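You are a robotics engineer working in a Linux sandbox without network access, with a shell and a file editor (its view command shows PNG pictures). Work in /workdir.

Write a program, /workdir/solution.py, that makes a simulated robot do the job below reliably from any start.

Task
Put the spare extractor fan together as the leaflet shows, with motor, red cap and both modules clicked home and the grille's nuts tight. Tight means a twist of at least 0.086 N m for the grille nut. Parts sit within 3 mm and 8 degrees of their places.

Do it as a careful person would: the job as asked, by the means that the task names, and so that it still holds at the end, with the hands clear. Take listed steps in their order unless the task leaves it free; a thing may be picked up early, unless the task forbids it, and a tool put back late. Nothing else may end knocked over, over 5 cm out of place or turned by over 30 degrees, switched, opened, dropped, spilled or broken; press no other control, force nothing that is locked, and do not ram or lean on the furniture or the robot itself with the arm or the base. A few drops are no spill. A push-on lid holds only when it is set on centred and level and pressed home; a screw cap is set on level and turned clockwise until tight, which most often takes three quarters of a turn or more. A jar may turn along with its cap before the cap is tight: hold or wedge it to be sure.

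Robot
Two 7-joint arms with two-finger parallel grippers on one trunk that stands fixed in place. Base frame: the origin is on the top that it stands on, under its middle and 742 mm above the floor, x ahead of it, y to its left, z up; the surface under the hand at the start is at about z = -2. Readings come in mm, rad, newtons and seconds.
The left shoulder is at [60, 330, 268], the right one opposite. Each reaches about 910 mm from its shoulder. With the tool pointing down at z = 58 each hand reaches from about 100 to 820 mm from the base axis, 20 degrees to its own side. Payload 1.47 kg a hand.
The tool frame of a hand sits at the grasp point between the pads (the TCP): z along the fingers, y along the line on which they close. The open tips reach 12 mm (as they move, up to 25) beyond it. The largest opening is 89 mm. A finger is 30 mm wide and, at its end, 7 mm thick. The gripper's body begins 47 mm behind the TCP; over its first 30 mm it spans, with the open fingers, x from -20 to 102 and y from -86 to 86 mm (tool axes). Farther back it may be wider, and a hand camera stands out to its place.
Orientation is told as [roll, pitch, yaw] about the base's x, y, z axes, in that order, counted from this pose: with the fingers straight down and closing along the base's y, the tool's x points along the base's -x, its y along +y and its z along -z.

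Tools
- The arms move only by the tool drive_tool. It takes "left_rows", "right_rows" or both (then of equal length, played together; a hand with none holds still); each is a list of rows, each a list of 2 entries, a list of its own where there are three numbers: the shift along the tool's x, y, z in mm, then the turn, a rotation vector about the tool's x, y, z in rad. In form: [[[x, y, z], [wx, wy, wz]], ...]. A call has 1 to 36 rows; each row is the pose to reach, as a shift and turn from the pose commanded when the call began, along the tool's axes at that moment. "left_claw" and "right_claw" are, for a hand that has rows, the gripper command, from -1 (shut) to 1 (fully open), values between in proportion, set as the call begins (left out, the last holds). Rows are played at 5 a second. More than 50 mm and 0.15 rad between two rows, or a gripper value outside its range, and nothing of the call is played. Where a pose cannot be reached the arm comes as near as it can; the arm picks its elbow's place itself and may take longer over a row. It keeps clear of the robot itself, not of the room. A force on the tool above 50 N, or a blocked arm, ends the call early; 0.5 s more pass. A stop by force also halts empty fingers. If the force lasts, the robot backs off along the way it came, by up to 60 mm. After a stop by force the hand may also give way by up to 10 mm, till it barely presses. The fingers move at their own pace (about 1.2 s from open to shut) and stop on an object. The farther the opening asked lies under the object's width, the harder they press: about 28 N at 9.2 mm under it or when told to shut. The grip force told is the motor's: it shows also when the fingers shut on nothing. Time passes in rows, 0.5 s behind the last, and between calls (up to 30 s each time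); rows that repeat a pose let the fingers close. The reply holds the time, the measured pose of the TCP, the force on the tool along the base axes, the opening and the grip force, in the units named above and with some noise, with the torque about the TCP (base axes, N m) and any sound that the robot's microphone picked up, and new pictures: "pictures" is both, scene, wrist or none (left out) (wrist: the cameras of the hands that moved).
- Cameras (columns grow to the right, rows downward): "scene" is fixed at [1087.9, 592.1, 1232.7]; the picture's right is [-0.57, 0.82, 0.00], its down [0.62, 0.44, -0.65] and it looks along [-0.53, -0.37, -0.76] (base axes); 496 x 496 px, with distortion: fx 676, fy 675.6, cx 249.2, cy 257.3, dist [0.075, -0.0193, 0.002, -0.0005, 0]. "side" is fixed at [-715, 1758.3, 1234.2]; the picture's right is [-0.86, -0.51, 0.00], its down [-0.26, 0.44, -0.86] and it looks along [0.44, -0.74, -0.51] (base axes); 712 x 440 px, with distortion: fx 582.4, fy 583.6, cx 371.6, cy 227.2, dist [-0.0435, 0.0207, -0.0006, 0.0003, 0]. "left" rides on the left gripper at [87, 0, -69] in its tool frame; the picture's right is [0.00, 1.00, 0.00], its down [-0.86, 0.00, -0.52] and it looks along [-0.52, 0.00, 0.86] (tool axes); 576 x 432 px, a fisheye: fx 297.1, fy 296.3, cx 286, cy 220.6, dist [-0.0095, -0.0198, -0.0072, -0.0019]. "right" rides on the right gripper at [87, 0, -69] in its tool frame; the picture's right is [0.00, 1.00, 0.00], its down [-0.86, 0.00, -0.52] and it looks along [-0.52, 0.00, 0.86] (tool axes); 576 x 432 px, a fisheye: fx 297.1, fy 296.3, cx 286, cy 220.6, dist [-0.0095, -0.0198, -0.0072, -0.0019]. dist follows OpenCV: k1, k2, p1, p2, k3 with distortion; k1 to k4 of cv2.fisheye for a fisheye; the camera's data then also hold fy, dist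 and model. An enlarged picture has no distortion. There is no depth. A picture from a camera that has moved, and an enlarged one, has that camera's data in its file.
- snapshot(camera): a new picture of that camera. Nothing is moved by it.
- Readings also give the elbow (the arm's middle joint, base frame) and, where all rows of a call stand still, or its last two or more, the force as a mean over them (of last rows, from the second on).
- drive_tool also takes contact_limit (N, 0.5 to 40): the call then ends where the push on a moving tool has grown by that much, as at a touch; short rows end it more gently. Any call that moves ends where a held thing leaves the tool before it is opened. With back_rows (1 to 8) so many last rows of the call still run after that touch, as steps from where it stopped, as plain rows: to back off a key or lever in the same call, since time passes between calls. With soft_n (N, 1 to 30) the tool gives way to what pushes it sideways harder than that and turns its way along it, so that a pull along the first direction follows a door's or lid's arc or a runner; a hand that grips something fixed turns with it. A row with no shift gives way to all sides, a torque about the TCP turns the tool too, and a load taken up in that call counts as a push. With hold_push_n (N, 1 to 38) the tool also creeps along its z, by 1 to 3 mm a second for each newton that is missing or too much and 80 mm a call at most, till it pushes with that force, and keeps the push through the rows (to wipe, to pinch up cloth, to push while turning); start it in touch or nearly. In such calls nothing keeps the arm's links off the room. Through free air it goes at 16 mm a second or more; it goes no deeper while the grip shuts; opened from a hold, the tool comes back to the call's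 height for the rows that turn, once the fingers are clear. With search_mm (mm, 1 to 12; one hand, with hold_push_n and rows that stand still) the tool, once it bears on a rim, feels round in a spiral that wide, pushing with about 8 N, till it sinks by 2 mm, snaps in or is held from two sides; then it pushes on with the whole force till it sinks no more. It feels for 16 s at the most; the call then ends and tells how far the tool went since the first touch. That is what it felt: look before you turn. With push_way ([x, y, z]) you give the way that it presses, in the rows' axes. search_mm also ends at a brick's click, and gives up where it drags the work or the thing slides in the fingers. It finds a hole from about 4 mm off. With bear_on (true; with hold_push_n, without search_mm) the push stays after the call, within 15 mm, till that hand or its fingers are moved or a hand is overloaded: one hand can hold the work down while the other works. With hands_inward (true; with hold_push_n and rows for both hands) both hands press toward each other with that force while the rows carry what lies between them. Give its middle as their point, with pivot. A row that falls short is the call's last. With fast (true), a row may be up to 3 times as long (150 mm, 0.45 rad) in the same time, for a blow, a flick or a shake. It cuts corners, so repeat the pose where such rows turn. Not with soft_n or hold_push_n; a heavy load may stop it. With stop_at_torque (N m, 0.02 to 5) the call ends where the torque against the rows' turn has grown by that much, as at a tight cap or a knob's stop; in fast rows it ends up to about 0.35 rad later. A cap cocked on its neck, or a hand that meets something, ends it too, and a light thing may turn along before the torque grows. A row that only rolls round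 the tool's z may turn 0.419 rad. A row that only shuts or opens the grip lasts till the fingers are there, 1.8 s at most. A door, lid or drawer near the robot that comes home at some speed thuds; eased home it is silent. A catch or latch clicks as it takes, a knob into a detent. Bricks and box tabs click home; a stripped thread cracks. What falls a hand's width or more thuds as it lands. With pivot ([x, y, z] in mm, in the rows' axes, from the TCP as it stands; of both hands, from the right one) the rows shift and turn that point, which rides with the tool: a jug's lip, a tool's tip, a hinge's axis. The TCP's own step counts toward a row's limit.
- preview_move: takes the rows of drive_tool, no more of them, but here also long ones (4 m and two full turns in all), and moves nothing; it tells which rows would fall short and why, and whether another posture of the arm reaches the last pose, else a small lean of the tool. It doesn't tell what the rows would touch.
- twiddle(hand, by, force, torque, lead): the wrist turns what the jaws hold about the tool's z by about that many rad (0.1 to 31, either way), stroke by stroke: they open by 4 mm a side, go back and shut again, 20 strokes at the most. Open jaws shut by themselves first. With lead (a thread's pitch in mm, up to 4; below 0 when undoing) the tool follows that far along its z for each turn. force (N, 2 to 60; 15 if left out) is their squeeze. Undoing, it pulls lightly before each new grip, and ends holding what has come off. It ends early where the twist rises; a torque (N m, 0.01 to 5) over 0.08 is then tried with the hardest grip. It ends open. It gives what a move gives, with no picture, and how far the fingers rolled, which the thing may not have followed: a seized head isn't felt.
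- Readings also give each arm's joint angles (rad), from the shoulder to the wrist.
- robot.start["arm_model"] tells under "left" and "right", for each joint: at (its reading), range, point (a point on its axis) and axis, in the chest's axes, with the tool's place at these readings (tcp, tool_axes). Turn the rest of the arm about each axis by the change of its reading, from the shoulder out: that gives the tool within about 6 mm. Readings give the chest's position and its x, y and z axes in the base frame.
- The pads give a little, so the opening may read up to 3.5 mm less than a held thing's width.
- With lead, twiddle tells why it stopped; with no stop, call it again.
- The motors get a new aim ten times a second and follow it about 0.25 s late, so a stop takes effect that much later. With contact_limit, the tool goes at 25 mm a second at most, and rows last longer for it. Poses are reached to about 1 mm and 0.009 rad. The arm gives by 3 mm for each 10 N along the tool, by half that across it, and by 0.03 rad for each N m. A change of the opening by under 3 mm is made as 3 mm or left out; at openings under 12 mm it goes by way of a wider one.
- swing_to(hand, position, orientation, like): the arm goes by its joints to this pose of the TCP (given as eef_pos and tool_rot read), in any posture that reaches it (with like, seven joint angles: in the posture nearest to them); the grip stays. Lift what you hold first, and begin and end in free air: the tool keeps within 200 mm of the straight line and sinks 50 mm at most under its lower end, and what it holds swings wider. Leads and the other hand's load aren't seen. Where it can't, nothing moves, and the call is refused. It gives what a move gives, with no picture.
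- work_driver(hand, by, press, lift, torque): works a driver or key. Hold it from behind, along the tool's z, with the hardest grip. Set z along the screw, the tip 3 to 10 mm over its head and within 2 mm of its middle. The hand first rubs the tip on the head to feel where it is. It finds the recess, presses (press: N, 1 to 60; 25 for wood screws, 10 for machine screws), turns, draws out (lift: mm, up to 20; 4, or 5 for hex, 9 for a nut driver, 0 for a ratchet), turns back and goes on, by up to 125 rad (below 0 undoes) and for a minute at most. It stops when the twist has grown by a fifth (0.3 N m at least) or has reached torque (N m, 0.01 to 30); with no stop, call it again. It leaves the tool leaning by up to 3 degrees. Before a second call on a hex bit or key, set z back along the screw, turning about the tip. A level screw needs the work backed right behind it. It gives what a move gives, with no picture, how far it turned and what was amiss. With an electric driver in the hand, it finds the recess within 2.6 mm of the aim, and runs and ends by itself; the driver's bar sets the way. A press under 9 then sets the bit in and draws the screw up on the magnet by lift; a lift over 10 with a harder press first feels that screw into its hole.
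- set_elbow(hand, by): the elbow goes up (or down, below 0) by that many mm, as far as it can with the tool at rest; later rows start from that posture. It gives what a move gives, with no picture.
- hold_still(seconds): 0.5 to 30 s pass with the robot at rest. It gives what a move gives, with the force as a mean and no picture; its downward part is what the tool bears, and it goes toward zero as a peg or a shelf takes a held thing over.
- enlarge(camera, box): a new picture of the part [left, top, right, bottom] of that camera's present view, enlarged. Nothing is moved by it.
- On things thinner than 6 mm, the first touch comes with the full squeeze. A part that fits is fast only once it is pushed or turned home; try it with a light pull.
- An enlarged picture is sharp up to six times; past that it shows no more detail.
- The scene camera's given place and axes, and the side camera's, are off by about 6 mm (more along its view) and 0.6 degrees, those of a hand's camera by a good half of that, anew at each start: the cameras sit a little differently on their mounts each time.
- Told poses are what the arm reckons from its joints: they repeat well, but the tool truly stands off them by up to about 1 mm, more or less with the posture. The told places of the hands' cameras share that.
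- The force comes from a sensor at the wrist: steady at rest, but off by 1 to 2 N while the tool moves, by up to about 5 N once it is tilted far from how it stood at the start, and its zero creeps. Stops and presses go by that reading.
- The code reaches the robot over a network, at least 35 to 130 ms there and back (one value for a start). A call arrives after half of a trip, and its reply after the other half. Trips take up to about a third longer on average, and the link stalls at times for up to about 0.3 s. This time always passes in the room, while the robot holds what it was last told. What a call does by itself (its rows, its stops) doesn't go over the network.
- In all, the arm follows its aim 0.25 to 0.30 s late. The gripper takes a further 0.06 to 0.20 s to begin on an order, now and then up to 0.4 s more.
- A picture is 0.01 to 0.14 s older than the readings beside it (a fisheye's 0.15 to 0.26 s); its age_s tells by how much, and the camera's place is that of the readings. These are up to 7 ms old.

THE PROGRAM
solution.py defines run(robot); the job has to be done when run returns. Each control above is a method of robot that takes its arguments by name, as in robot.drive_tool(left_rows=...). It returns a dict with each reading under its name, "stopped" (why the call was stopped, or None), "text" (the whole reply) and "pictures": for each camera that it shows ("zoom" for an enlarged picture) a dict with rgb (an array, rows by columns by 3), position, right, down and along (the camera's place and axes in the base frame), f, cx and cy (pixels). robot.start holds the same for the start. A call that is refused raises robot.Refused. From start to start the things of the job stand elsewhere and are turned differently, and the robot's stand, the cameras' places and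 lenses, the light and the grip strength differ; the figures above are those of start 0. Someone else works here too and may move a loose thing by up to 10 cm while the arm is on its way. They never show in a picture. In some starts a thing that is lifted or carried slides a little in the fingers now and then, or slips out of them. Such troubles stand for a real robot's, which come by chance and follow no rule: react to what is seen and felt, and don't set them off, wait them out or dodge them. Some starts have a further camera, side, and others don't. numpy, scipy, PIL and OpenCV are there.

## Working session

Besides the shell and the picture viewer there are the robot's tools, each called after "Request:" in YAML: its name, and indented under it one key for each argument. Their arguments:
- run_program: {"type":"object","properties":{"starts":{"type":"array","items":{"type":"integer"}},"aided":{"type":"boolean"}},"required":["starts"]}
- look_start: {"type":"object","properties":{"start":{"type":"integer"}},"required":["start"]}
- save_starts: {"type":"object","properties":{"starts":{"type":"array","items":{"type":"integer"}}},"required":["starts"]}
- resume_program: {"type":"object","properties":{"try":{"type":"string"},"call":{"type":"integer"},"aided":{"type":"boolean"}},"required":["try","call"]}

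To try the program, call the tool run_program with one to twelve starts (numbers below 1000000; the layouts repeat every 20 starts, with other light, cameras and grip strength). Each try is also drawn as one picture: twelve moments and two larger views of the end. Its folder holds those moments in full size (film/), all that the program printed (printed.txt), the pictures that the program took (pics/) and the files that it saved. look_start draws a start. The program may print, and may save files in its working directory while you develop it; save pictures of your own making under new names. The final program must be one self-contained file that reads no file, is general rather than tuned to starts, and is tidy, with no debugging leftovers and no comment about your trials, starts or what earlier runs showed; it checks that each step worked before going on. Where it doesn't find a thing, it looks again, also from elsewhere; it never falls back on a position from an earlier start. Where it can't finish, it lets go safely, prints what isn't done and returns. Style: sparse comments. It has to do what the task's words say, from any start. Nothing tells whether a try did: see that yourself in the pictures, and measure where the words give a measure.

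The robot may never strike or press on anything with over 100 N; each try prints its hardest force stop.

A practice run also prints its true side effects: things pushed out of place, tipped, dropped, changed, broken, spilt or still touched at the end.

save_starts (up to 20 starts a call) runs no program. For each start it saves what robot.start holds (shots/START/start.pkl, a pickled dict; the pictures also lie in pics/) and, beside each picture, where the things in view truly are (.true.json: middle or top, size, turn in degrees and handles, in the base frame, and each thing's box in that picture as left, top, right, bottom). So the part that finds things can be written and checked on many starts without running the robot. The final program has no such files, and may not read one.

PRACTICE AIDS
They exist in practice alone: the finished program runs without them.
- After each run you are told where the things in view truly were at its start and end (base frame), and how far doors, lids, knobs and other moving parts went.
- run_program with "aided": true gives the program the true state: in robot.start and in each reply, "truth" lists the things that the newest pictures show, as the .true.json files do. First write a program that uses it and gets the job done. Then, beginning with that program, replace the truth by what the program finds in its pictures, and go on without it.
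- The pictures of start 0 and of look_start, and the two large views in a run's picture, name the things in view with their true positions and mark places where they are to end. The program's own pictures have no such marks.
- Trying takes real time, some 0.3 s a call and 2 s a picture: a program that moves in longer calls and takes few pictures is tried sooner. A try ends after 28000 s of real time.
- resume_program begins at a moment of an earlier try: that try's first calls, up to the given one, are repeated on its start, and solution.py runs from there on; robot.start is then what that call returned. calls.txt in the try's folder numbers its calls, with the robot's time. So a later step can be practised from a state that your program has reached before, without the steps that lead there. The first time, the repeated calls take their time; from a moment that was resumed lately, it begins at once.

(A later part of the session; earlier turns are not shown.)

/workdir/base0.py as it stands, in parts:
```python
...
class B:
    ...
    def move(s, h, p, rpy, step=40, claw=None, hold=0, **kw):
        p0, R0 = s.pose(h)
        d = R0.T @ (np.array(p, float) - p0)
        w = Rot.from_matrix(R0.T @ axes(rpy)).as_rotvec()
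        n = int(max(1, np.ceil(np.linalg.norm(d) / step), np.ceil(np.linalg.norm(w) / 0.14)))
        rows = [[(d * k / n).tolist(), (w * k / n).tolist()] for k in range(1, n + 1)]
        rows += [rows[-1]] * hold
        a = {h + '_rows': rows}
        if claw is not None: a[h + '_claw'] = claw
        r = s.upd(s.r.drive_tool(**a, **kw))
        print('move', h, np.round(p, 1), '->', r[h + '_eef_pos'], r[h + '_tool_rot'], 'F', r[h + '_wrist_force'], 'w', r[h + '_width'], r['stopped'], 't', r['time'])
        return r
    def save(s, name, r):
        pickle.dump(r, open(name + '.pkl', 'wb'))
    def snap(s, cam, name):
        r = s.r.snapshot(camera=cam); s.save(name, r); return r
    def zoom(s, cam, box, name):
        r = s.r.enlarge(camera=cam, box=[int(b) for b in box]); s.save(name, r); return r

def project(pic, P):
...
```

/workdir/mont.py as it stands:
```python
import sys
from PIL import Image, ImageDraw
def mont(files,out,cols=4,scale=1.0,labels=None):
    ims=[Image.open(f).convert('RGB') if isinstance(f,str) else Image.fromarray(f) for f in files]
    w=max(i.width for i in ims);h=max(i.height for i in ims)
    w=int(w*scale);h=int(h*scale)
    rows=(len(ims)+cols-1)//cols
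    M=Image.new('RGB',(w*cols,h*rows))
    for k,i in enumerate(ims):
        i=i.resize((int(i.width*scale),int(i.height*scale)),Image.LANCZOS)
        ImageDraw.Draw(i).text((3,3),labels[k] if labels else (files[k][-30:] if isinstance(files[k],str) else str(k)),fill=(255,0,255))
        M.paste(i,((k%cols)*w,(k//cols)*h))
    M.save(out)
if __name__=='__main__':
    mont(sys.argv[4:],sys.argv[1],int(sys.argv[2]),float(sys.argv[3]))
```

Request:
run_program:
  starts: [0]
  aided: true

```text
start 0: the program ran to its end; ended at 25 s after 39 calls; force stops 0; side effects: none; picture: runs/002_start0/film.png
truly, at the start (base frame, mm): spare fan housing middle [346.0, 60.0, 43.0], turned -87.0 degrees; fan impeller middle [419.0, 393.0, 13.0], turned -83.0 degrees; fan grille middle [332.0, -208.0, 24.0], turned -81.0 degrees; fan motor middle [313.0, 262.0, 33.0], turned -83.0 degrees; impeller cap middle [306.0, 332.0, 9.0], turned -83.0 degrees; timer module middle [297.0, 401.0, 19.0], turned -83.0 degrees; damp sensor module middle [434.0, 278.0, 19.0], turned -83.0 degrees; grille nut middle [203.0, -177.0, 10.0], turned -81.0 degrees; grille nut middle [218.0, -276.0, 10.0], turned -81.0 degrees; fan leaflet middle [617.0, 66.0, 130.0], turned -95.0 degrees; fan parts tray middle [366.0, 335.0, 4.0], turned -83.0 degrees; fan cover tray middle [287.0, -215.0, 4.0], turned -81.0 degrees
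truly, at the end (base frame, mm): spare fan housing middle [346.0, 60.0, 43.0], turned -87.0 degrees; fan impeller middle [419.0, 393.0, 13.0], turned -83.0 degrees; fan grille middle [332.0, -208.0, 24.0], turned -81.0 degrees; fan motor middle [313.0, 262.0, 33.0], turned -83.0 degrees; impeller cap middle [306.0, 332.0, 9.0], turned -83.0 degrees; timer module middle [297.0, 401.0, 19.0], turned -83.0 degrees; damp sensor module middle [434.0, 278.0, 19.0], turned -83.0 degrees; grille nut middle [203.0, -177.0, 10.0], turned -81.0 degrees; grille nut middle [218.0, -276.0, 10.0], turned -81.0 degrees; fan cover tray middle [287.0, -215.0, 4.0], turned -81.0 degrees; fan parts tray middle [366.0, 335.0, 4.0], turned -83.0 degrees; fan leaflet middle [617.0, 66.0, 130.0], turned -95.0 degrees
truly, parts that move: teal welcome box left inner wall turns from 90 (shut) to 0 (open) degrees: -0 at the start, -0 to -0 on the way, -0 at the end
[1.    , 0.0083, 0.0024]), 'along': array([ 2.4e-03,  9.0e-04, -1.0e+00]), 'f': 1228.5, 'cx': 290.1, 'cy': 295.1, 'age_s': 0.228, 'rgb': (576, 576, 3)}
move left [344.6 332.  124.9] -> [345.0, 331.7, 125.6] [-0.002, 0.548, -0.007] F [0.1, 0.6, -0.3] w 89.0 None t 13.9
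{'position': array([308.3, 332.5, 230.1]), 'right': array([ 5.3e-03,  1.0e+00, -6.0e-04]), 'down': array([ 1.    , -0.0053, -0.0032]), 'along': array([-3.2e-03, -6.0e-04, -1.0e+00]), 'f': 1542.3, 'cx': 293.4, 'cy': 301.8, 'age_s': 0.219, 'rgb': (576, 576, 3)}
move left [335.6 401.  124.9] -> [335.6, 401.5, 124.7] [0.0, 0.546, -0.002] F [-0.2, 0.4, 0.0] w 89.0 None t 15.1
{'position': array([298.6, 401.4, 228.7]), 'right': array([0.0019, 1.    , 0.0026]), 'down': array([ 1.    , -0.0019, -0.0022]), 'along': array([-0.0022,  0.0026, -1.    ]), 'f': 1472.4, 'cx': 295.5, 'cy': 298.8, 'age_s': 0.221, 'rgb': (576, 576, 3)}
move left [457.6 393.  118.9] -> [458.3, 393.0, 118.5] [0.003, 0.547, 0.004] F [-0.2, 0.4, -0.2] w 89.0 None t 16.8
{'position': array([421.1, 392.6, 222.7]), 'right': array([-0.002 ,  1.    ,  0.0029]), 'down': array([ 1.e+00,  2.e-03, -2.e-04]), 'along': array([-2.0e-04,  2.9e-03, -1.0e+00]), 'f': 1048.6, 'cx': 289.7, 'cy': 299.9, 'age_s': 0.224, 'rgb': (576, 576, 3)}
move left [472.6 278.  124.9] -> [472.7, 278.6, 125.1] [0.004, 0.541, 0.002] F [0.1, 1.2, 0.1] w 89.0 None t 18.2
{'position': array([434.5, 278.1, 229.7]), 'right': array([-2.e-04,  1.e+00, -1.e-04]), 'down': array([1.0e+00, 2.0e-04, 4.8e-03]), 'along': array([ 4.8e-03, -1.0e-04, -1.0e+00]), 'f': 1460.6, 'cx': 287.8, 'cy': 304.0, 'age_s': 0.237, 'rgb': (576, 576, 3)}
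move left [380 300 250] -> [379.1, 300.7, 250.1] [0.004, -0.007, 0.005] F [-0.3, 0.9, -0.2] w 89.0 None t 19.9
move right [ 370.6 -208.   169.9] -> [369.5, -208.4, 169.7] [-0.004, 0.548, 0.0] F [-1.0, 0.4, -1.2] w 89.0 None t 22.1
{'position': array([ 331.6, -208.6,  274.5]), 'right': array([-0.0035,  1.    , -0.003 ]), 'down': array([ 1.    ,  0.0034, -0.002 ]), 'along': array([-0.002 , -0.0031, -1.    ]), 'f': 495.8, 'cx': 284.1, 'cy': 285.7, 'age_s': 0.201, 'rgb': (576, 576, 3)}
move right [ 241.6 -177.   115.9] -> [242.7, -177.1, 116.3] [0.002, 0.543, 0.004] F [-0.8, 0.4, -1.1] w 89.0 None t 24.6
{'position': array([ 204. , -177.6,  220.9]), 'right': array([-0.0031,  1.    ,  0.0014]), 'down': array([1.    , 0.0031, 0.0028]), 'along': array([ 0.0028,  0.0014, -1.    ]), 'f': 1472.4, 'cx': 290.5, 'cy': 304.2, 'age_s': 0.199, 'rgb': (576, 576, 3)}
```

```bash
cd /workdir; ls -R runs/002_start0; head -c 5000 runs/002_start0/printed.txt | cut -c1-600; cat runs/002_start0/calls.txt | cut -c1-200 | head -20
```

```text
runs/002_start0:
calls.txt
damp_sensor_module.pkl
damp_sensor_module_z.pkl
fan_grille.pkl
fan_grille_z.pkl
fan_impeller.pkl
fan_impeller_z.pkl
fan_motor.pkl
fan_motor_z.pkl
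film
film.png
grille_nut.pkl
grille_nut_z.pkl
impeller_cap.pkl
impeller_cap_z.pkl
leaf.pkl
leaf00.pkl
leaf01.pkl
leaf02.pkl
leaf10.pkl
leaf11.pkl
leaf12.pkl
leaf20.pkl
leaf21.pkl
leaf22.pkl
leafz.pkl
pics
printed.txt
solution.py
spare_fan_housing.pkl
spare_fan_housing_z.pkl
timer_module.pkl
timer_module_z.pkl

runs/002_start0/film:
00_0s.png
01_0s.png
02_5s.png
03_5s.png
04_11s.png
05_11s.png
06_17s.png
07_17s.png
08_22s.png
09_22s.png
10_25s.png
11_25s.png

runs/002_start0/pics:
000_left.json
000_left.png
000_right.json
000_right.png
000_scene.json
000_scene.png
000_side.json
000_side.png
003_left.json
003_left.png
004_zoom.json
004_zoom.png
005_zoom.json
005_zoom.png
006_zoom.json
006_zoom.png
007_zoom.json
007_zoom.png
008_zoom.json
008_zoom.png
009_zoom.json
009_zoom.png
010_zoom.json
010_zoom.png
011_zoom.json
011_zoom.png
012_zoom.json
012_zoom.png
014_zoom.json
014_zoom.png
017_left.json
017_left.png
018_zoom.json
018_zoom.png
021_left.json
021_left.png
022_zoom.json
022_zoom.png
024_left.json
024_left.png
025_zoom.json
025_zoom.png
027_left.json
027_left.png
028_zoom.json
028_zoom.png
031_left.json
031_left.png
032_zoom.json
032_zoom.png
034_left.json
034_left.png
035_zoom.json
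035_zoom.png
039_right.json
039_right.png
040_zoom.json
040_zoom.png
042_right.json
042_right.png
043_zoom.json
043_zoom.png
[{'name': 'spare fan housing', 'centre': [346.0, 60.0, 43.0], 'size': [190.0, 150.0, 90.0], 'yaw': -87.0, 'tilt': 0, 'foot_top_z': [-2.0, 88.0]}, {'name': 'fan impeller', 'centre': [419.0, 393.0, 13.0], 'size': [87.0, 90.0, 22.0], 'yaw': -83.0, 'tilt': 0, 'foot_top_z': [2.0, 24.0]}, {'name': 'fan grille', 'centre': [332.0, -208.0, 24.0], 'size': [190.0, 150.0, 44.0], 'yaw': -81.0, 'tilt': 0, 'foot_top_z': [2.0, 46.0]}, {'name': 'fan motor', 'centre': [313.0, 262.0, 33.0], 'size': [40.0, 44.0, 62.0], 'yaw': -83.0, 'tilt': 0, 'foot_top_z': [2.0, 64.0]}, {'name': 'impeller cap', 'centre': [306.0,
move right [ 380 -280  290] -> [380.6, -279.3, 289.6] [0.0, 0.0, -0.002] F [-0.2, 0.0, 0.1] w 89.0 None t 2.2
move left [400  80 330] -> [399.5, 79.8, 329.7] [0.0, -0.801, 0.005] F [-0.7, 0.4, 0.0] w 89.0 None t 4.1
taken dict_keys(['stopped', 'text', 'taken', 'truth', 'pictures'])
0.89 times; it has an f, cx and cy of its own {'position': array([290. ,  79.6, 316.8]), 'right': array([-5.4e-03,  1.0e+00, -8.0e-04]), 'down': array([0.2241, 0.002 , 0.9746]), 'along': array([ 0.9746,  0.0051, -0.2241]), 'f': 265.7, 'cx': 322.9, 'cy': 434.4, 'age_s': 0.236, 'rgb': (576, 576, 3)}
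move left [380  80 280] -> [380.5, 79.5, 280.5] [0.002, -0.002, -0.005] F [0.0, 0.4, 0.2] w 89.0 None t 7.0
move left [384.6  60.  188.9] -> [384.7, 60.6, 189.1] [-0.004, 0.548, -0.005] F [0.2, 0.5, 0.1] w 89.0 None t 8.4
{'position': array([348.3,  61. , 293. ]), 'right': array([ 0.0017,  1.    , -0.0011]), 'down': array([ 1.    , -0.0017, -0.0038]), 'along': array([-0.0038, -0.0011, -1.    ]), 'f': 495.6, 'cx': 291.5, 'cy': 293.0, 'age_s': 0.238, 'rgb': (576, 576, 3)}
move left [351.6 262.  128.9] -> [350.5, 262.0, 128.6] [0.0, 0.543, 0.009] F [0.0, 0.3, 0.0] w 89.0 None t 10.6
{'position': array([313.1, 261.7, 232.8]), 'right': array([-8.3e-03,  1.0e+00,  9.0e-04]), 'down': array([1.    , 0.0083, 0.0024]), 'along': array([ 2.4e-03,  9.0e-04, -1.0e+00]), 'f': 1228.5, 'cx': 290.1, 'cy': 295.1, 'age_s': 0.228, 'rgb': (576, 576, 3)}
move left [344.6 332.  124.9] -> [345.0, 331.7, 125.6] [-0.002, 0.548, -0.007] F [0.1, 0.6, -0.3] w 89.0 None t 13.9
{'position': array([308.3, 332.5, 230.1]), 'right': array([ 5.3e-03,  1.0e+00, -6.0e-04]), 'down': array([ 1.    , -0.0053, -0.0032]), 'along': array([-3.2e-03, -6.0e-04, -1.0e+00]), 'f': 1542.3, 'cx': 293.4, 'cy': 301.8, 'age_s': 0.219, 'rgb': (576, 576, 3)}
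move left [335.6 401.  124.9] -> [335.6, 401.5, 124.7] [0.0, 0.546, -0.002] F [-0.2, 0.4, 0.0] w 89.0 None t 15.1
{'position': array([298.6, 401.4, 228.7]), 'right': array([0.0019, 1.    , 0.0026]), 'down': array([ 1.    , -0.0019, -0.0022]), 'along': array([-0.0022,  0.0026, -1.    ]), 'f': 1472.4, 'cx': 295.5, 'cy': 298.8, 'age_s': 0.221, 'rgb': (576, 576, 3)}
move left [457.6 393.  118.9] -> [458.3, 393.0, 118.5] [0.003, 0.547, 0.004] F [-0.2, 0.4, -0.2] w 89.0 None t 16.8
{'position': array([421.1, 392.6, 222.7]), 'right': array([-0.002 ,  1.    ,  0.0029]), 'down': array([ 1.e+00,  2.e-03, -2.e-04]), 'along': array([-2.0e-04,  2.9e-03, -1.0e+00]), 'f': 1048.6, 'cx': 289.7, 'cy': 299.9, 'age_s': 0.224, 'rgb': (576, 576, 3)}
move left [472.6 278.  124.9] -> [472.7, 278.6, 125.1] [0.004, 0.541, 0.002] F [0.1, 1.2, 0.1] w 89.0 None t 18.2
{'position': array([434.5, 278.1, 229.7]), 'right': array([-2.e-04,  1.e+00, -1.e-04]), 'down': array([1.0e+00, 2.0e-04, 4.8e-03]), 'along': array([ 4.8e-03, -1.0e-04, -1.0e+00]), 'f': 1460.6, 'cx': 287.8, 'cy': 304.0, 'age_s': 0.237, 'rgb': (576, 576, 3)}
move left [380 300 250] -> [379.1, 300.7, 250.1] [0.004, -0.007, 0.005] F [-0.3, 0.9, -0.2] w 89.0 None t 19.9
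move right [ 370.6 -208.   169.9] -> [369.5, -208.4, 169.7] [-0.004, 0.548, 0.0] F [-1.0, 0.4, -1.2] w 89.0 None t 22.1
{'position': array([ 331.6, -208.6,  274.5]), 'right': array([-0.0035,  1.    , -0.003 ]), 'down': array([ 1.    ,  0.0034, -0.002 ]), 'along': array([-0.002 , -0.0031, -1.    ]),
1 2.2 s drive_tool
2 4.1 s drive_tool
3 4.2 s snapshot
4 4.2 s enlarge
5 4.3 s enlarge
6 4.4 s enlarge
7 4.5 s enlarge
8 4.6 s enlarge
9 4.7 s enlarge
10 4.8 s enlarge
11 4.9 s enlarge
12 5.0 s enlarge
13 5.1 s enlarge
14 7.0 s drive_tool
15 8.4 s drive_tool
16 8.5 s snapshot
17 8.6 s enlarge
18 10.6 s drive_tool
19 10.7 s snapshot
20 10.8 s enlarge
```

```bash
cd /workdir; P=runs/002_start0/pics; python3 - <<'E'
from mont import mont
import numpy as np
from PIL import Image
import glob
P='runs/002_start0/pics/'
fs=[P+'003_left.png']+sorted(glob.glob(P+'*zoom.png'))[:10]
mont([np.ascontiguousarray(np.array(Image.open(f).convert('RGB'))[::-1,::-1]) for f in fs],'v/a.png',4,0.85)
mont(sorted(glob.glob(P+'*zoom.png'))[10:],'v/b.png',3,1)
E
```

```text
(no output)
```

View /workdir/v/a.png

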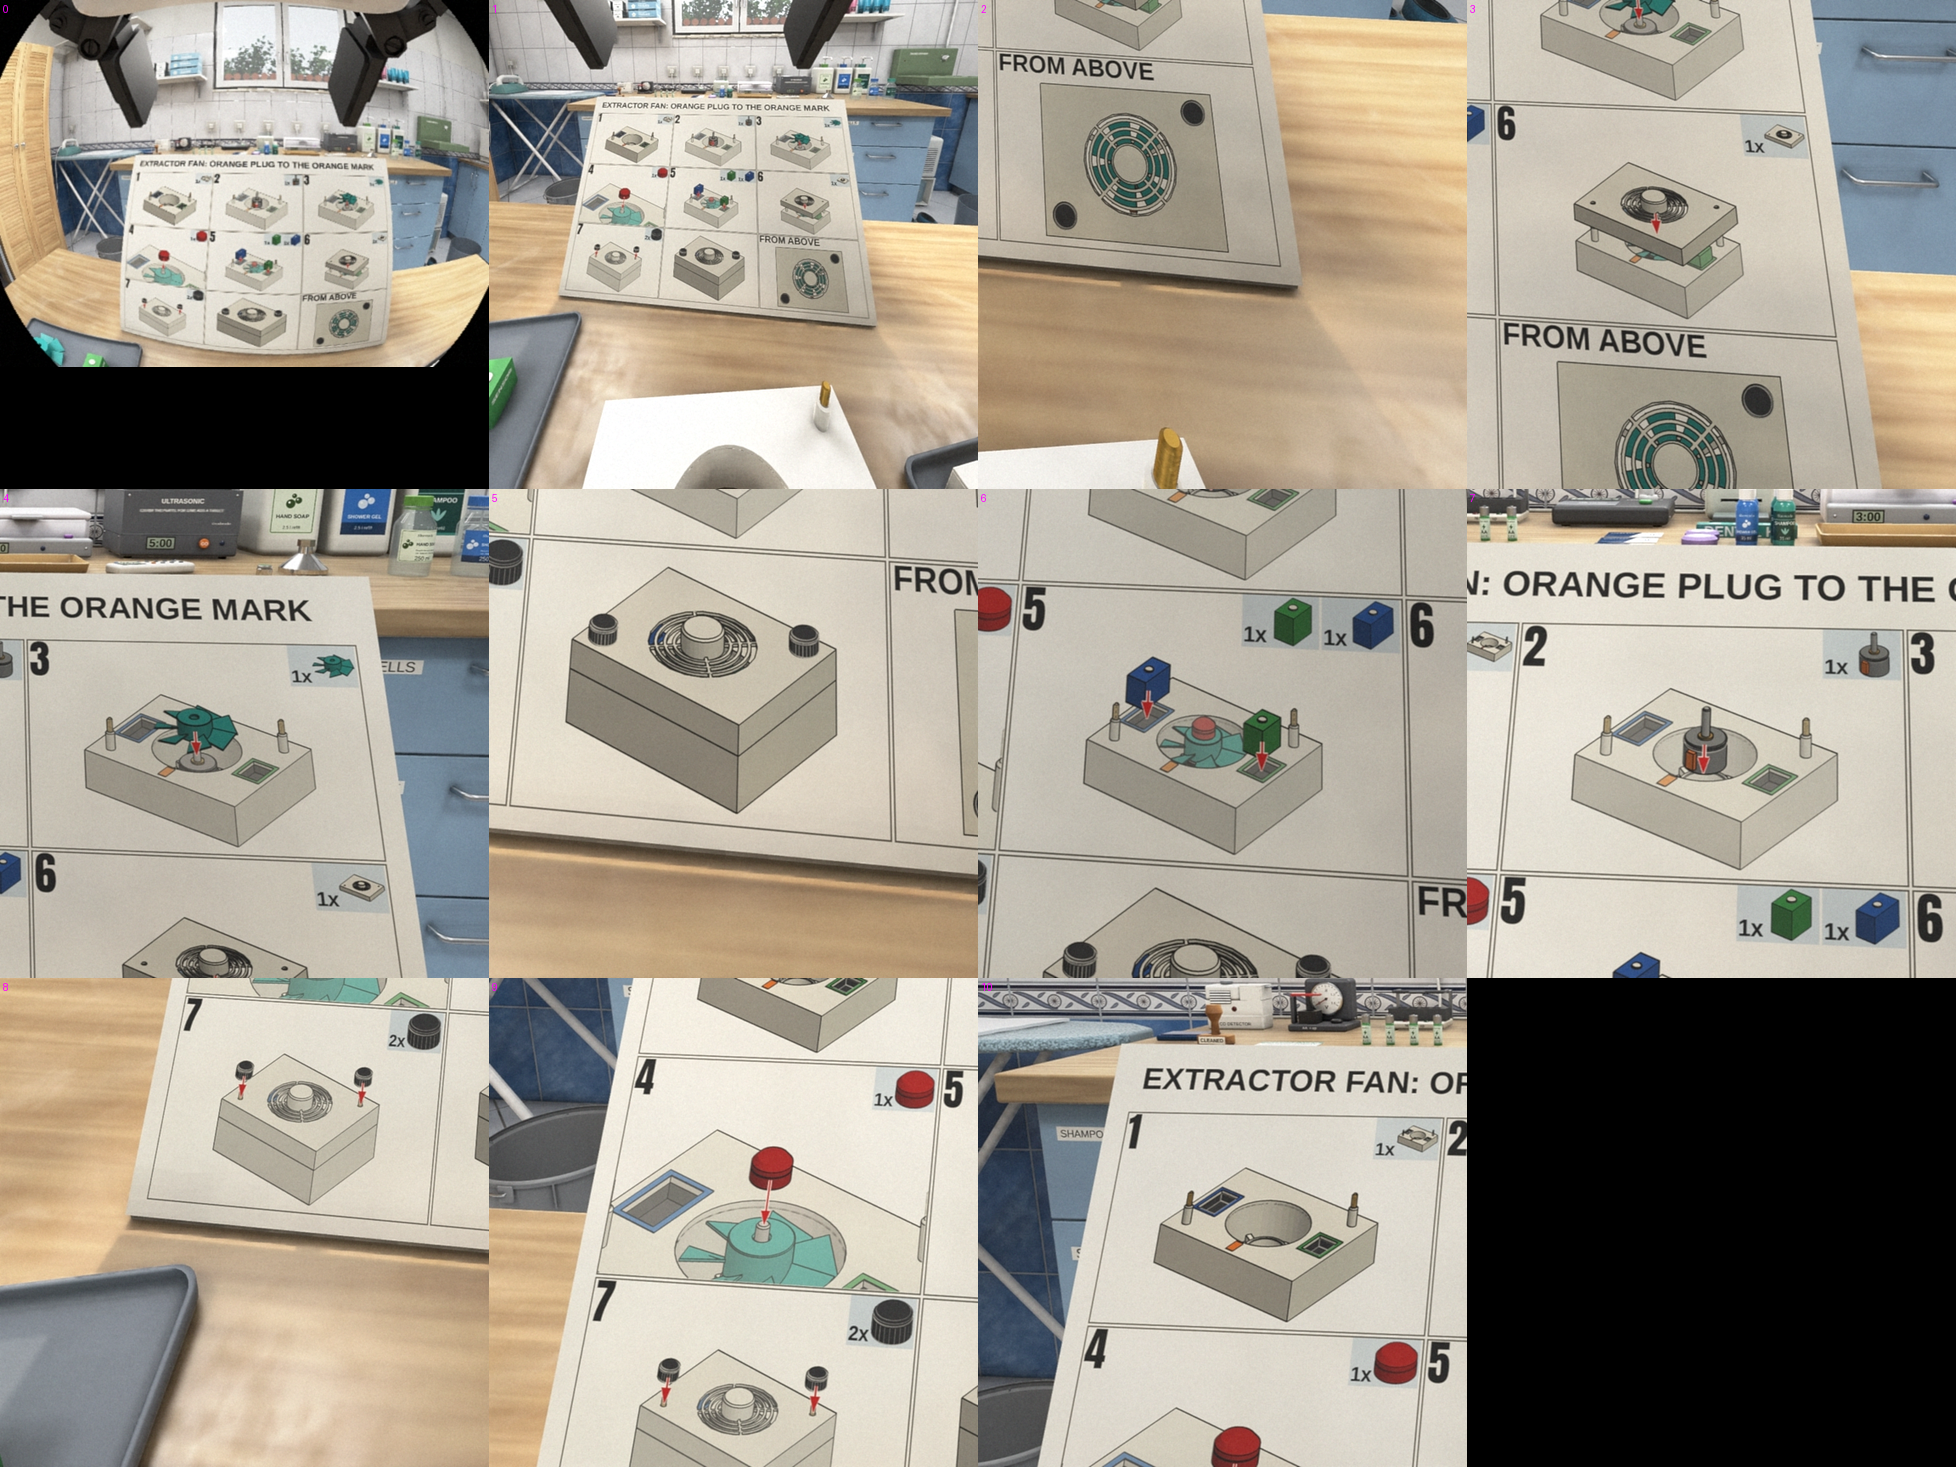

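View /workdir/v/b.png

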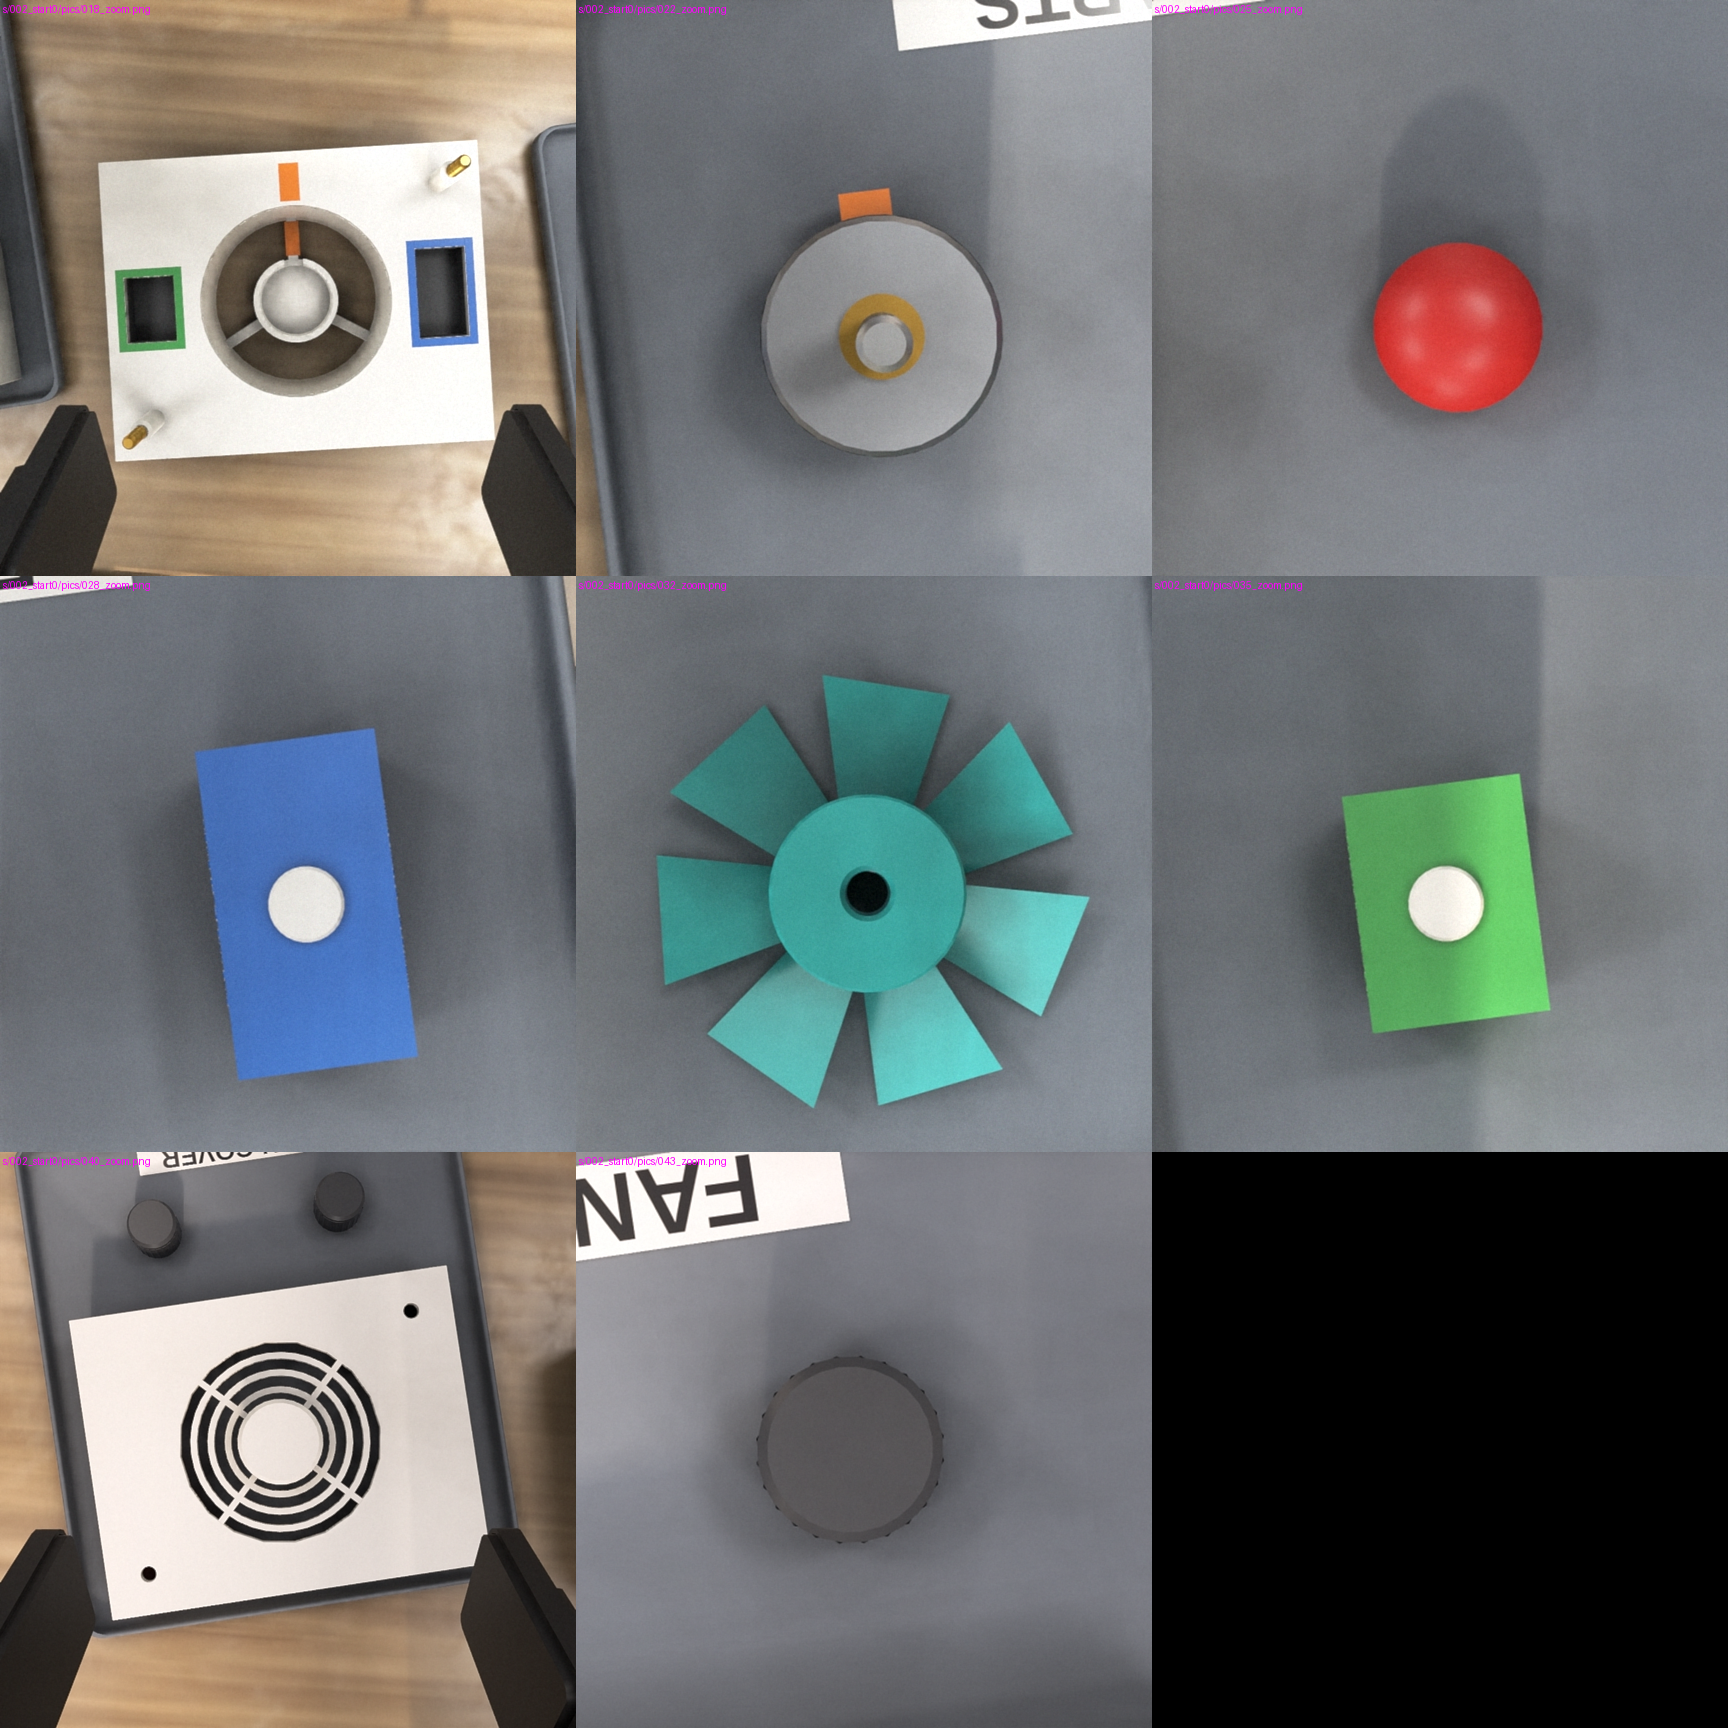

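```bash
cd /workdir; cat base0.py > solution.py; cat >> solution.py <<'E'

def run(robot):
    b = B(robot)
    T = {}
    for t in robot.start['truth']:
        T.setdefault(t['name'], t)
    b.move('right', [380, -280, 290], [0, 0, 0])
    def view(h, name, tcp_off, pitch, yaw, half, tag, off=(0,0,0)):
        P = np.array(T[name]['centre'])
        tcp = np.array([P[0]+tcp_off[0], P[1]+tcp_off[1], tcp_off[2]])
        b.move(h, tcp, [0, pitch, yaw], hold=1)
        nm = name.replace(' ', '_') + tag
        pic = b.snap(h, nm)['pictures'][h]
        P = P + off
        c = project(pic, P)[0]; k = half / np.linalg.norm(P - pic['position']) * 297
        r = robot.enlarge(camera=h, box=[int(max(0,c[0]-k)), int(max(0,c[1]-k)), int(min(575,c[0]+k)), int(min(431,c[1]+k))])
        r['reading'] = b.last
        b.save(nm + '_z', r)
    H = 'spare fan housing'
    view('left', H, (0, 0, 180), 0, 0, 105, '_a')
    view('left', H, (0, 0, 180), 0, -1.3, 105, '_b')
    view('left', H, (0, 0, 180), 0, 0, 105, '_c')
    view('left', H, (0, 0, 180), 0, 1.3, 105, '_d')
    view('left', H, (30, 0, 170), 0.5, 0, 105, '_e')
    view('left', H, (20, 0, 130), 0.4, 0, 40, '_f', (0,0,-30))
    view('left', H, (20, 0, 130), 0.1, -1.5, 40, '_g', (0,0,-30))
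    view('left', H, (-30, 0, 170), -0.6, 0, 100, '_h')
    view('left', 'fan motor', (-30, 0, 130), -0.6, 0, 42, '_a')
    view('left', 'fan motor', (0, 30, 130), -0.6, -1.4, 42, '_b')
    view('left', 'impeller cap', (0, 30, 125), -0.6, -1.4, 35, '_a')
    view('left', 'timer module', (0, 30, 120), -0.6, -1.4, 38, '_a')
    view('left', 'fan impeller', (0, 50, 110), -0.6, -1.4, 55, '_a')
    view('left', 'damp sensor module', (0, 30, 120), -0.6, -1.4, 35, '_a')
    b.move('left', [380, 300, 250], [0, 0, 0])
    view('right', 'fan grille', (-10, -40, 130), -0.6, 1.2, 100, '_a')
    view('right', 'fan grille', (-10, -40, 130), -0.6, 1.2, 40, '_b', (0,0,10))
    view('right', 'grille nut', (0, -30, 120), -0.6, 1.57, 33, '_a')
E
```

```text
(no output)
```

Request:
run_program:
  starts: [0]
  aided: true

```text
start 0: the program ran to its end; ended at 39 s after 53 calls; force stops 0; side effects: none; picture: runs/003_start0/film.png
truly, at the start (base frame, mm): spare fan housing middle [346.0, 60.0, 43.0], turned -87.0 degrees; fan impeller middle [419.0, 393.0, 13.0], turned -83.0 degrees; fan grille middle [332.0, -208.0, 24.0], turned -81.0 degrees; fan motor middle [313.0, 262.0, 33.0], turned -83.0 degrees; impeller cap middle [306.0, 332.0, 9.0], turned -83.0 degrees; timer module middle [297.0, 401.0, 19.0], turned -83.0 degrees; damp sensor module middle [434.0, 278.0, 19.0], turned -83.0 degrees; grille nut middle [203.0, -177.0, 10.0], turned -81.0 degrees; grille nut middle [218.0, -276.0, 10.0], turned -81.0 degrees; fan leaflet middle [617.0, 66.0, 130.0], turned -95.0 degrees; fan parts tray middle [366.0, 335.0, 4.0], turned -83.0 degrees; fan cover tray middle [287.0, -215.0, 4.0], turned -81.0 degrees
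truly, at the end (base frame, mm): spare fan housing middle [346.0, 60.0, 43.0], turned -87.0 degrees; fan impeller middle [419.0, 393.0, 13.0], turned -83.0 degrees; fan grille middle [332.0, -208.0, 24.0], turned -81.0 degrees; fan motor middle [313.0, 262.0, 33.0], turned -83.0 degrees; impeller cap middle [306.0, 332.0, 9.0], turned -83.0 degrees; timer module middle [297.0, 401.0, 19.0], turned -83.0 degrees; damp sensor module middle [434.0, 278.0, 19.0], turned -83.0 degrees; grille nut middle [203.0, -177.0, 10.0], turned -81.0 degrees; grille nut middle [218.0, -276.0, 10.0], turned -81.0 degrees; fan cover tray middle [287.0, -215.0, 4.0], turned -81.0 degrees; fan parts tray middle [366.0, 335.0, 4.0], turned -83.0 degrees; fan leaflet middle [617.0, 66.0, 130.0], turned -95.0 degrees; ironing tray middle [523.0, -370.0, -190.0], turned -94.0 degrees
move right [ 380 -280  290] -> [380.6, -279.3, 289.6] [0.0, 0.0, -0.002] F [-0.2, 0.0, 0.1] w 89.0 None t 2.2
move left [346.  60. 180.] -> [345.6, 59.9, 180.1] [0.002, 0.0, 0.0] F [-0.2, 0.6, -0.1] w 89.0 None t 4.1
move left [346.  60. 180.] -> [346.0, 59.9, 179.9] [-0.002, -0.003, -1.3] F [0.1, 0.4, 0.0] w 89.0 None t 7.1
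move left [346.  60. 180.] -> [346.4, 60.3, 179.7] [0.003, -0.002, 0.002] F [0.0, 0.4, -0.1] w 89.0 None t 10.2
move left [346.  60. 180.] -> [345.9, 59.6, 180.1] [0.002, -0.004, 1.299] F [-0.3, 0.5, 0.1] w 89.0 None t 13.2
move left [376.  60. 170.] -> [376.3, 59.7, 169.7] [-0.007, 0.503, -0.003] F [0.0, 0.5, -0.1] w 89.0 None t 16.2
move left [366.  60. 130.] -> [366.0, 60.7, 130.7] [0.001, 0.396, 0.0] F [0.0, 0.3, 0.1] w 89.0 None t 17.6
move left [366.  60. 130.] -> [366.0, 59.6, 129.8] [-0.002, 0.101, -1.502] F [-0.1, 0.1, -0.4] w 89.0 None t 20.9
move left [316.  60. 170.] -> [316.1, 60.2, 170.1] [-0.002, -0.602, 0.0] F [-0.2, 0.5, 0.4] w 89.0 None t 24.3
move left [283. 262. 130.] -> [292.4, 204.9, 142.2] [0.002, -0.597, 0.002] F [-0.5, 0.3, 0.0] w 89.0 None t 26.4
move left [313. 292. 130.] -> [292.9, 205.2, 142.3] [0.003, -0.597, -0.012] F [-0.4, 0.5, 0.2] w 89.0 None t 27.4
move left [306. 362. 125.] -> [294.0, 205.6, 143.1] [0.012, -0.592, -0.024] F [-0.4, 0.6, 0.2] w 89.0 None t 28.4
move left [297. 431. 120.] -> [294.5, 206.2, 142.9] [0.012, -0.592, -0.035] F [-0.4, 0.1, 0.0] w 89.0 None t 29.5
move left [419. 443. 110.] -> [295.5, 207.1, 143.3] [0.012, -0.592, -0.043] F [-0.4, 0.6, 0.0] w 89.0 None t 30.5
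move left [434. 308. 120.] -> [299.8, 207.6, 143.9] [0.014, -0.581, -0.068] F [-0.4, 0.7, 0.2] w 89.0 None t 31.6
move left [380 300 250] -> [379.2, 300.4, 250.2] [0.0, -0.005, -0.003] F [0.0, 0.9, 0.1] w 89.0 None t 33.4
move right [ 322. -248.  130.] -> [334.4, -255.0, 166.8] [0.077, -0.466, 0.897] F [0.0, -1.4, 0.1] w 89.0 None t 36.4
move right [ 322. -248.  130.] -> [334.4, -255.0, 166.8] [0.077, -0.466, 0.897] F [0.1, -1.3, 0.2] w 89.0 None t 37.5
move right [ 203. -207.  120.] -> [332.7, -252.8, 166.9] [0.077, -0.466, 0.906] F [0.0, -1.4, 0.2] w 89.0 None t 38.5
```

```bash
cd /workdir; python3 mont.py v/a.png 3 1 $(ls runs/003_start0/pics/*zoom.png | head -9)
```

```text
(no output)
```

View /workdir/v/a.png

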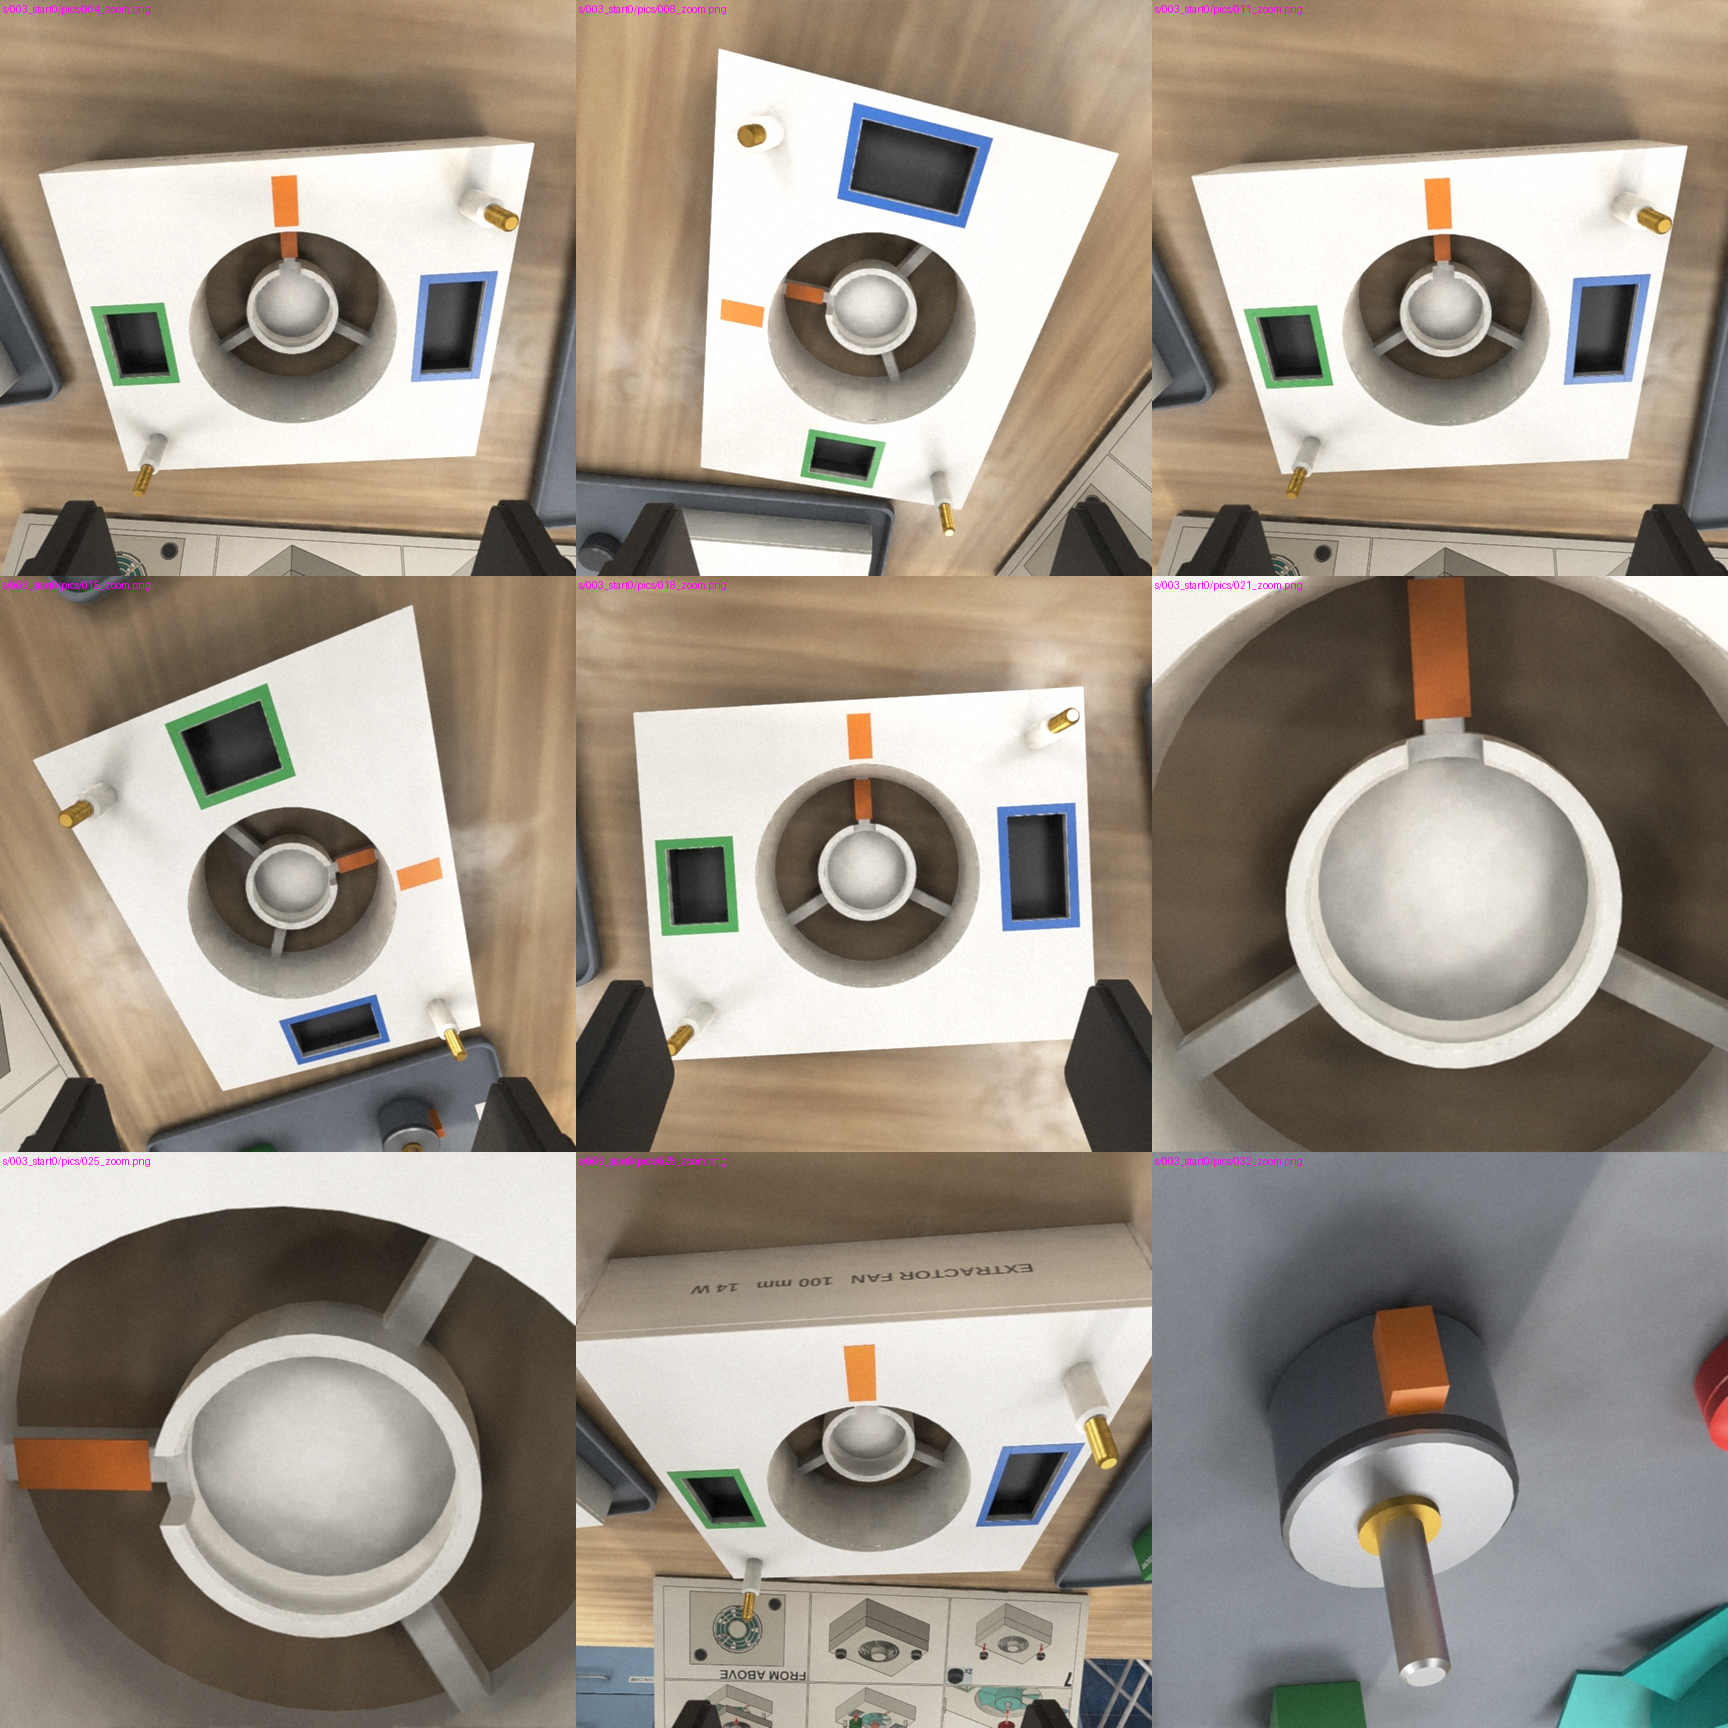

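```bash
cd /workdir; sed -i "s/r\['stopped'\], 't', r\['time'\])/r['stopped'], 't', r['time'], r[h+'_joint angles'])/" base0.py; cat base0.py > solution.py; cat >> solution.py <<'E'

def run(robot):
    b = B(robot)
    T = {}
    for t in robot.start['truth']:
        T.setdefault(t['name'], t)
    b.move('right', [380, -280, 290], [0, 0, 0])
    def shot(h, P, half, nm):
        pic = b.snap(h, nm)['pictures'][h]
        c = project(pic, P)[0]; k = half / np.linalg.norm(P - pic['position']) * 297
        r = robot.enlarge(camera=h, box=[int(max(0,c[0]-k)), int(max(0,c[1]-k)), int(min(575,c[0]+k)), int(min(431,c[1]+k))])
        r['reading'] = b.last
        b.save(nm + '_z', r)
    def view(h, name, tcp_off, pitch, yaw, half, tag, off=(0,0,0)):
        P = np.array(T[name]['centre'])
        tcp = np.array([P[0]+tcp_off[0], P[1]+tcp_off[1], tcp_off[2]])
        r = b.move(h, tcp, [0, pitch, yaw], hold=1)
        if np.linalg.norm(tcp - r[h+'_eef_pos']) > 5: print(r['text'])
        shot(h, P + off, half, name.replace(' ', '_') + tag)
    b.move('left', [380, 300, 200], [0, 0, -1.6])
    view('left', 'fan motor', (0, 30, 115), -0.75, -1.7, 42, '_b')
    view('left', 'impeller cap', (0, 30, 110), -0.75, -2.0, 30, '_a')
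    view('left', 'timer module', (0, 30, 100), -0.75, -1.7, 38, '_a')
    view('left', 'fan impeller', (0, 50, 90), -0.75, -1.7, 55, '_a')
    view('left', 'damp sensor module', (0, 30, 110), -0.75, -1.7, 35, '_a')
    b.move('left', [380, 300, 250], [0, 0, -1.6])
    b.move('right', [380, -280, 200], [0, 0, 1.6])
    view('right', 'fan grille', (0, -60, 120), -0.75, 1.7, 100, '_a')
    view('right', 'fan grille', (0, -20, 110), -0.75, 1.7, 40, '_b', (0,0,10))
    view('right', 'grille nut', (0, -30, 130), -0.6, 2.4, 33, '_a')
    b.move('right', [380, -200, 200], [0, 0, 1.57])
    b.move('right', [380, -100, 220], [0, 0, 1.57])
    b.move('left', [380, 80, 220], [0, -1.0, -1.57])
    for c in (1, 0.2, -0.2, -0.5, -0.85, -1):
        r = b.move('right', [380, -100, 220], [0, 0, 1.57], claw=c, hold=5)
        shot('left', np.array([380, -100, 240.]), 75, f'grip{c}')
        b.snap('right', f'own{c}')
    print(r['text'])
E
```

```text
(no output)
```

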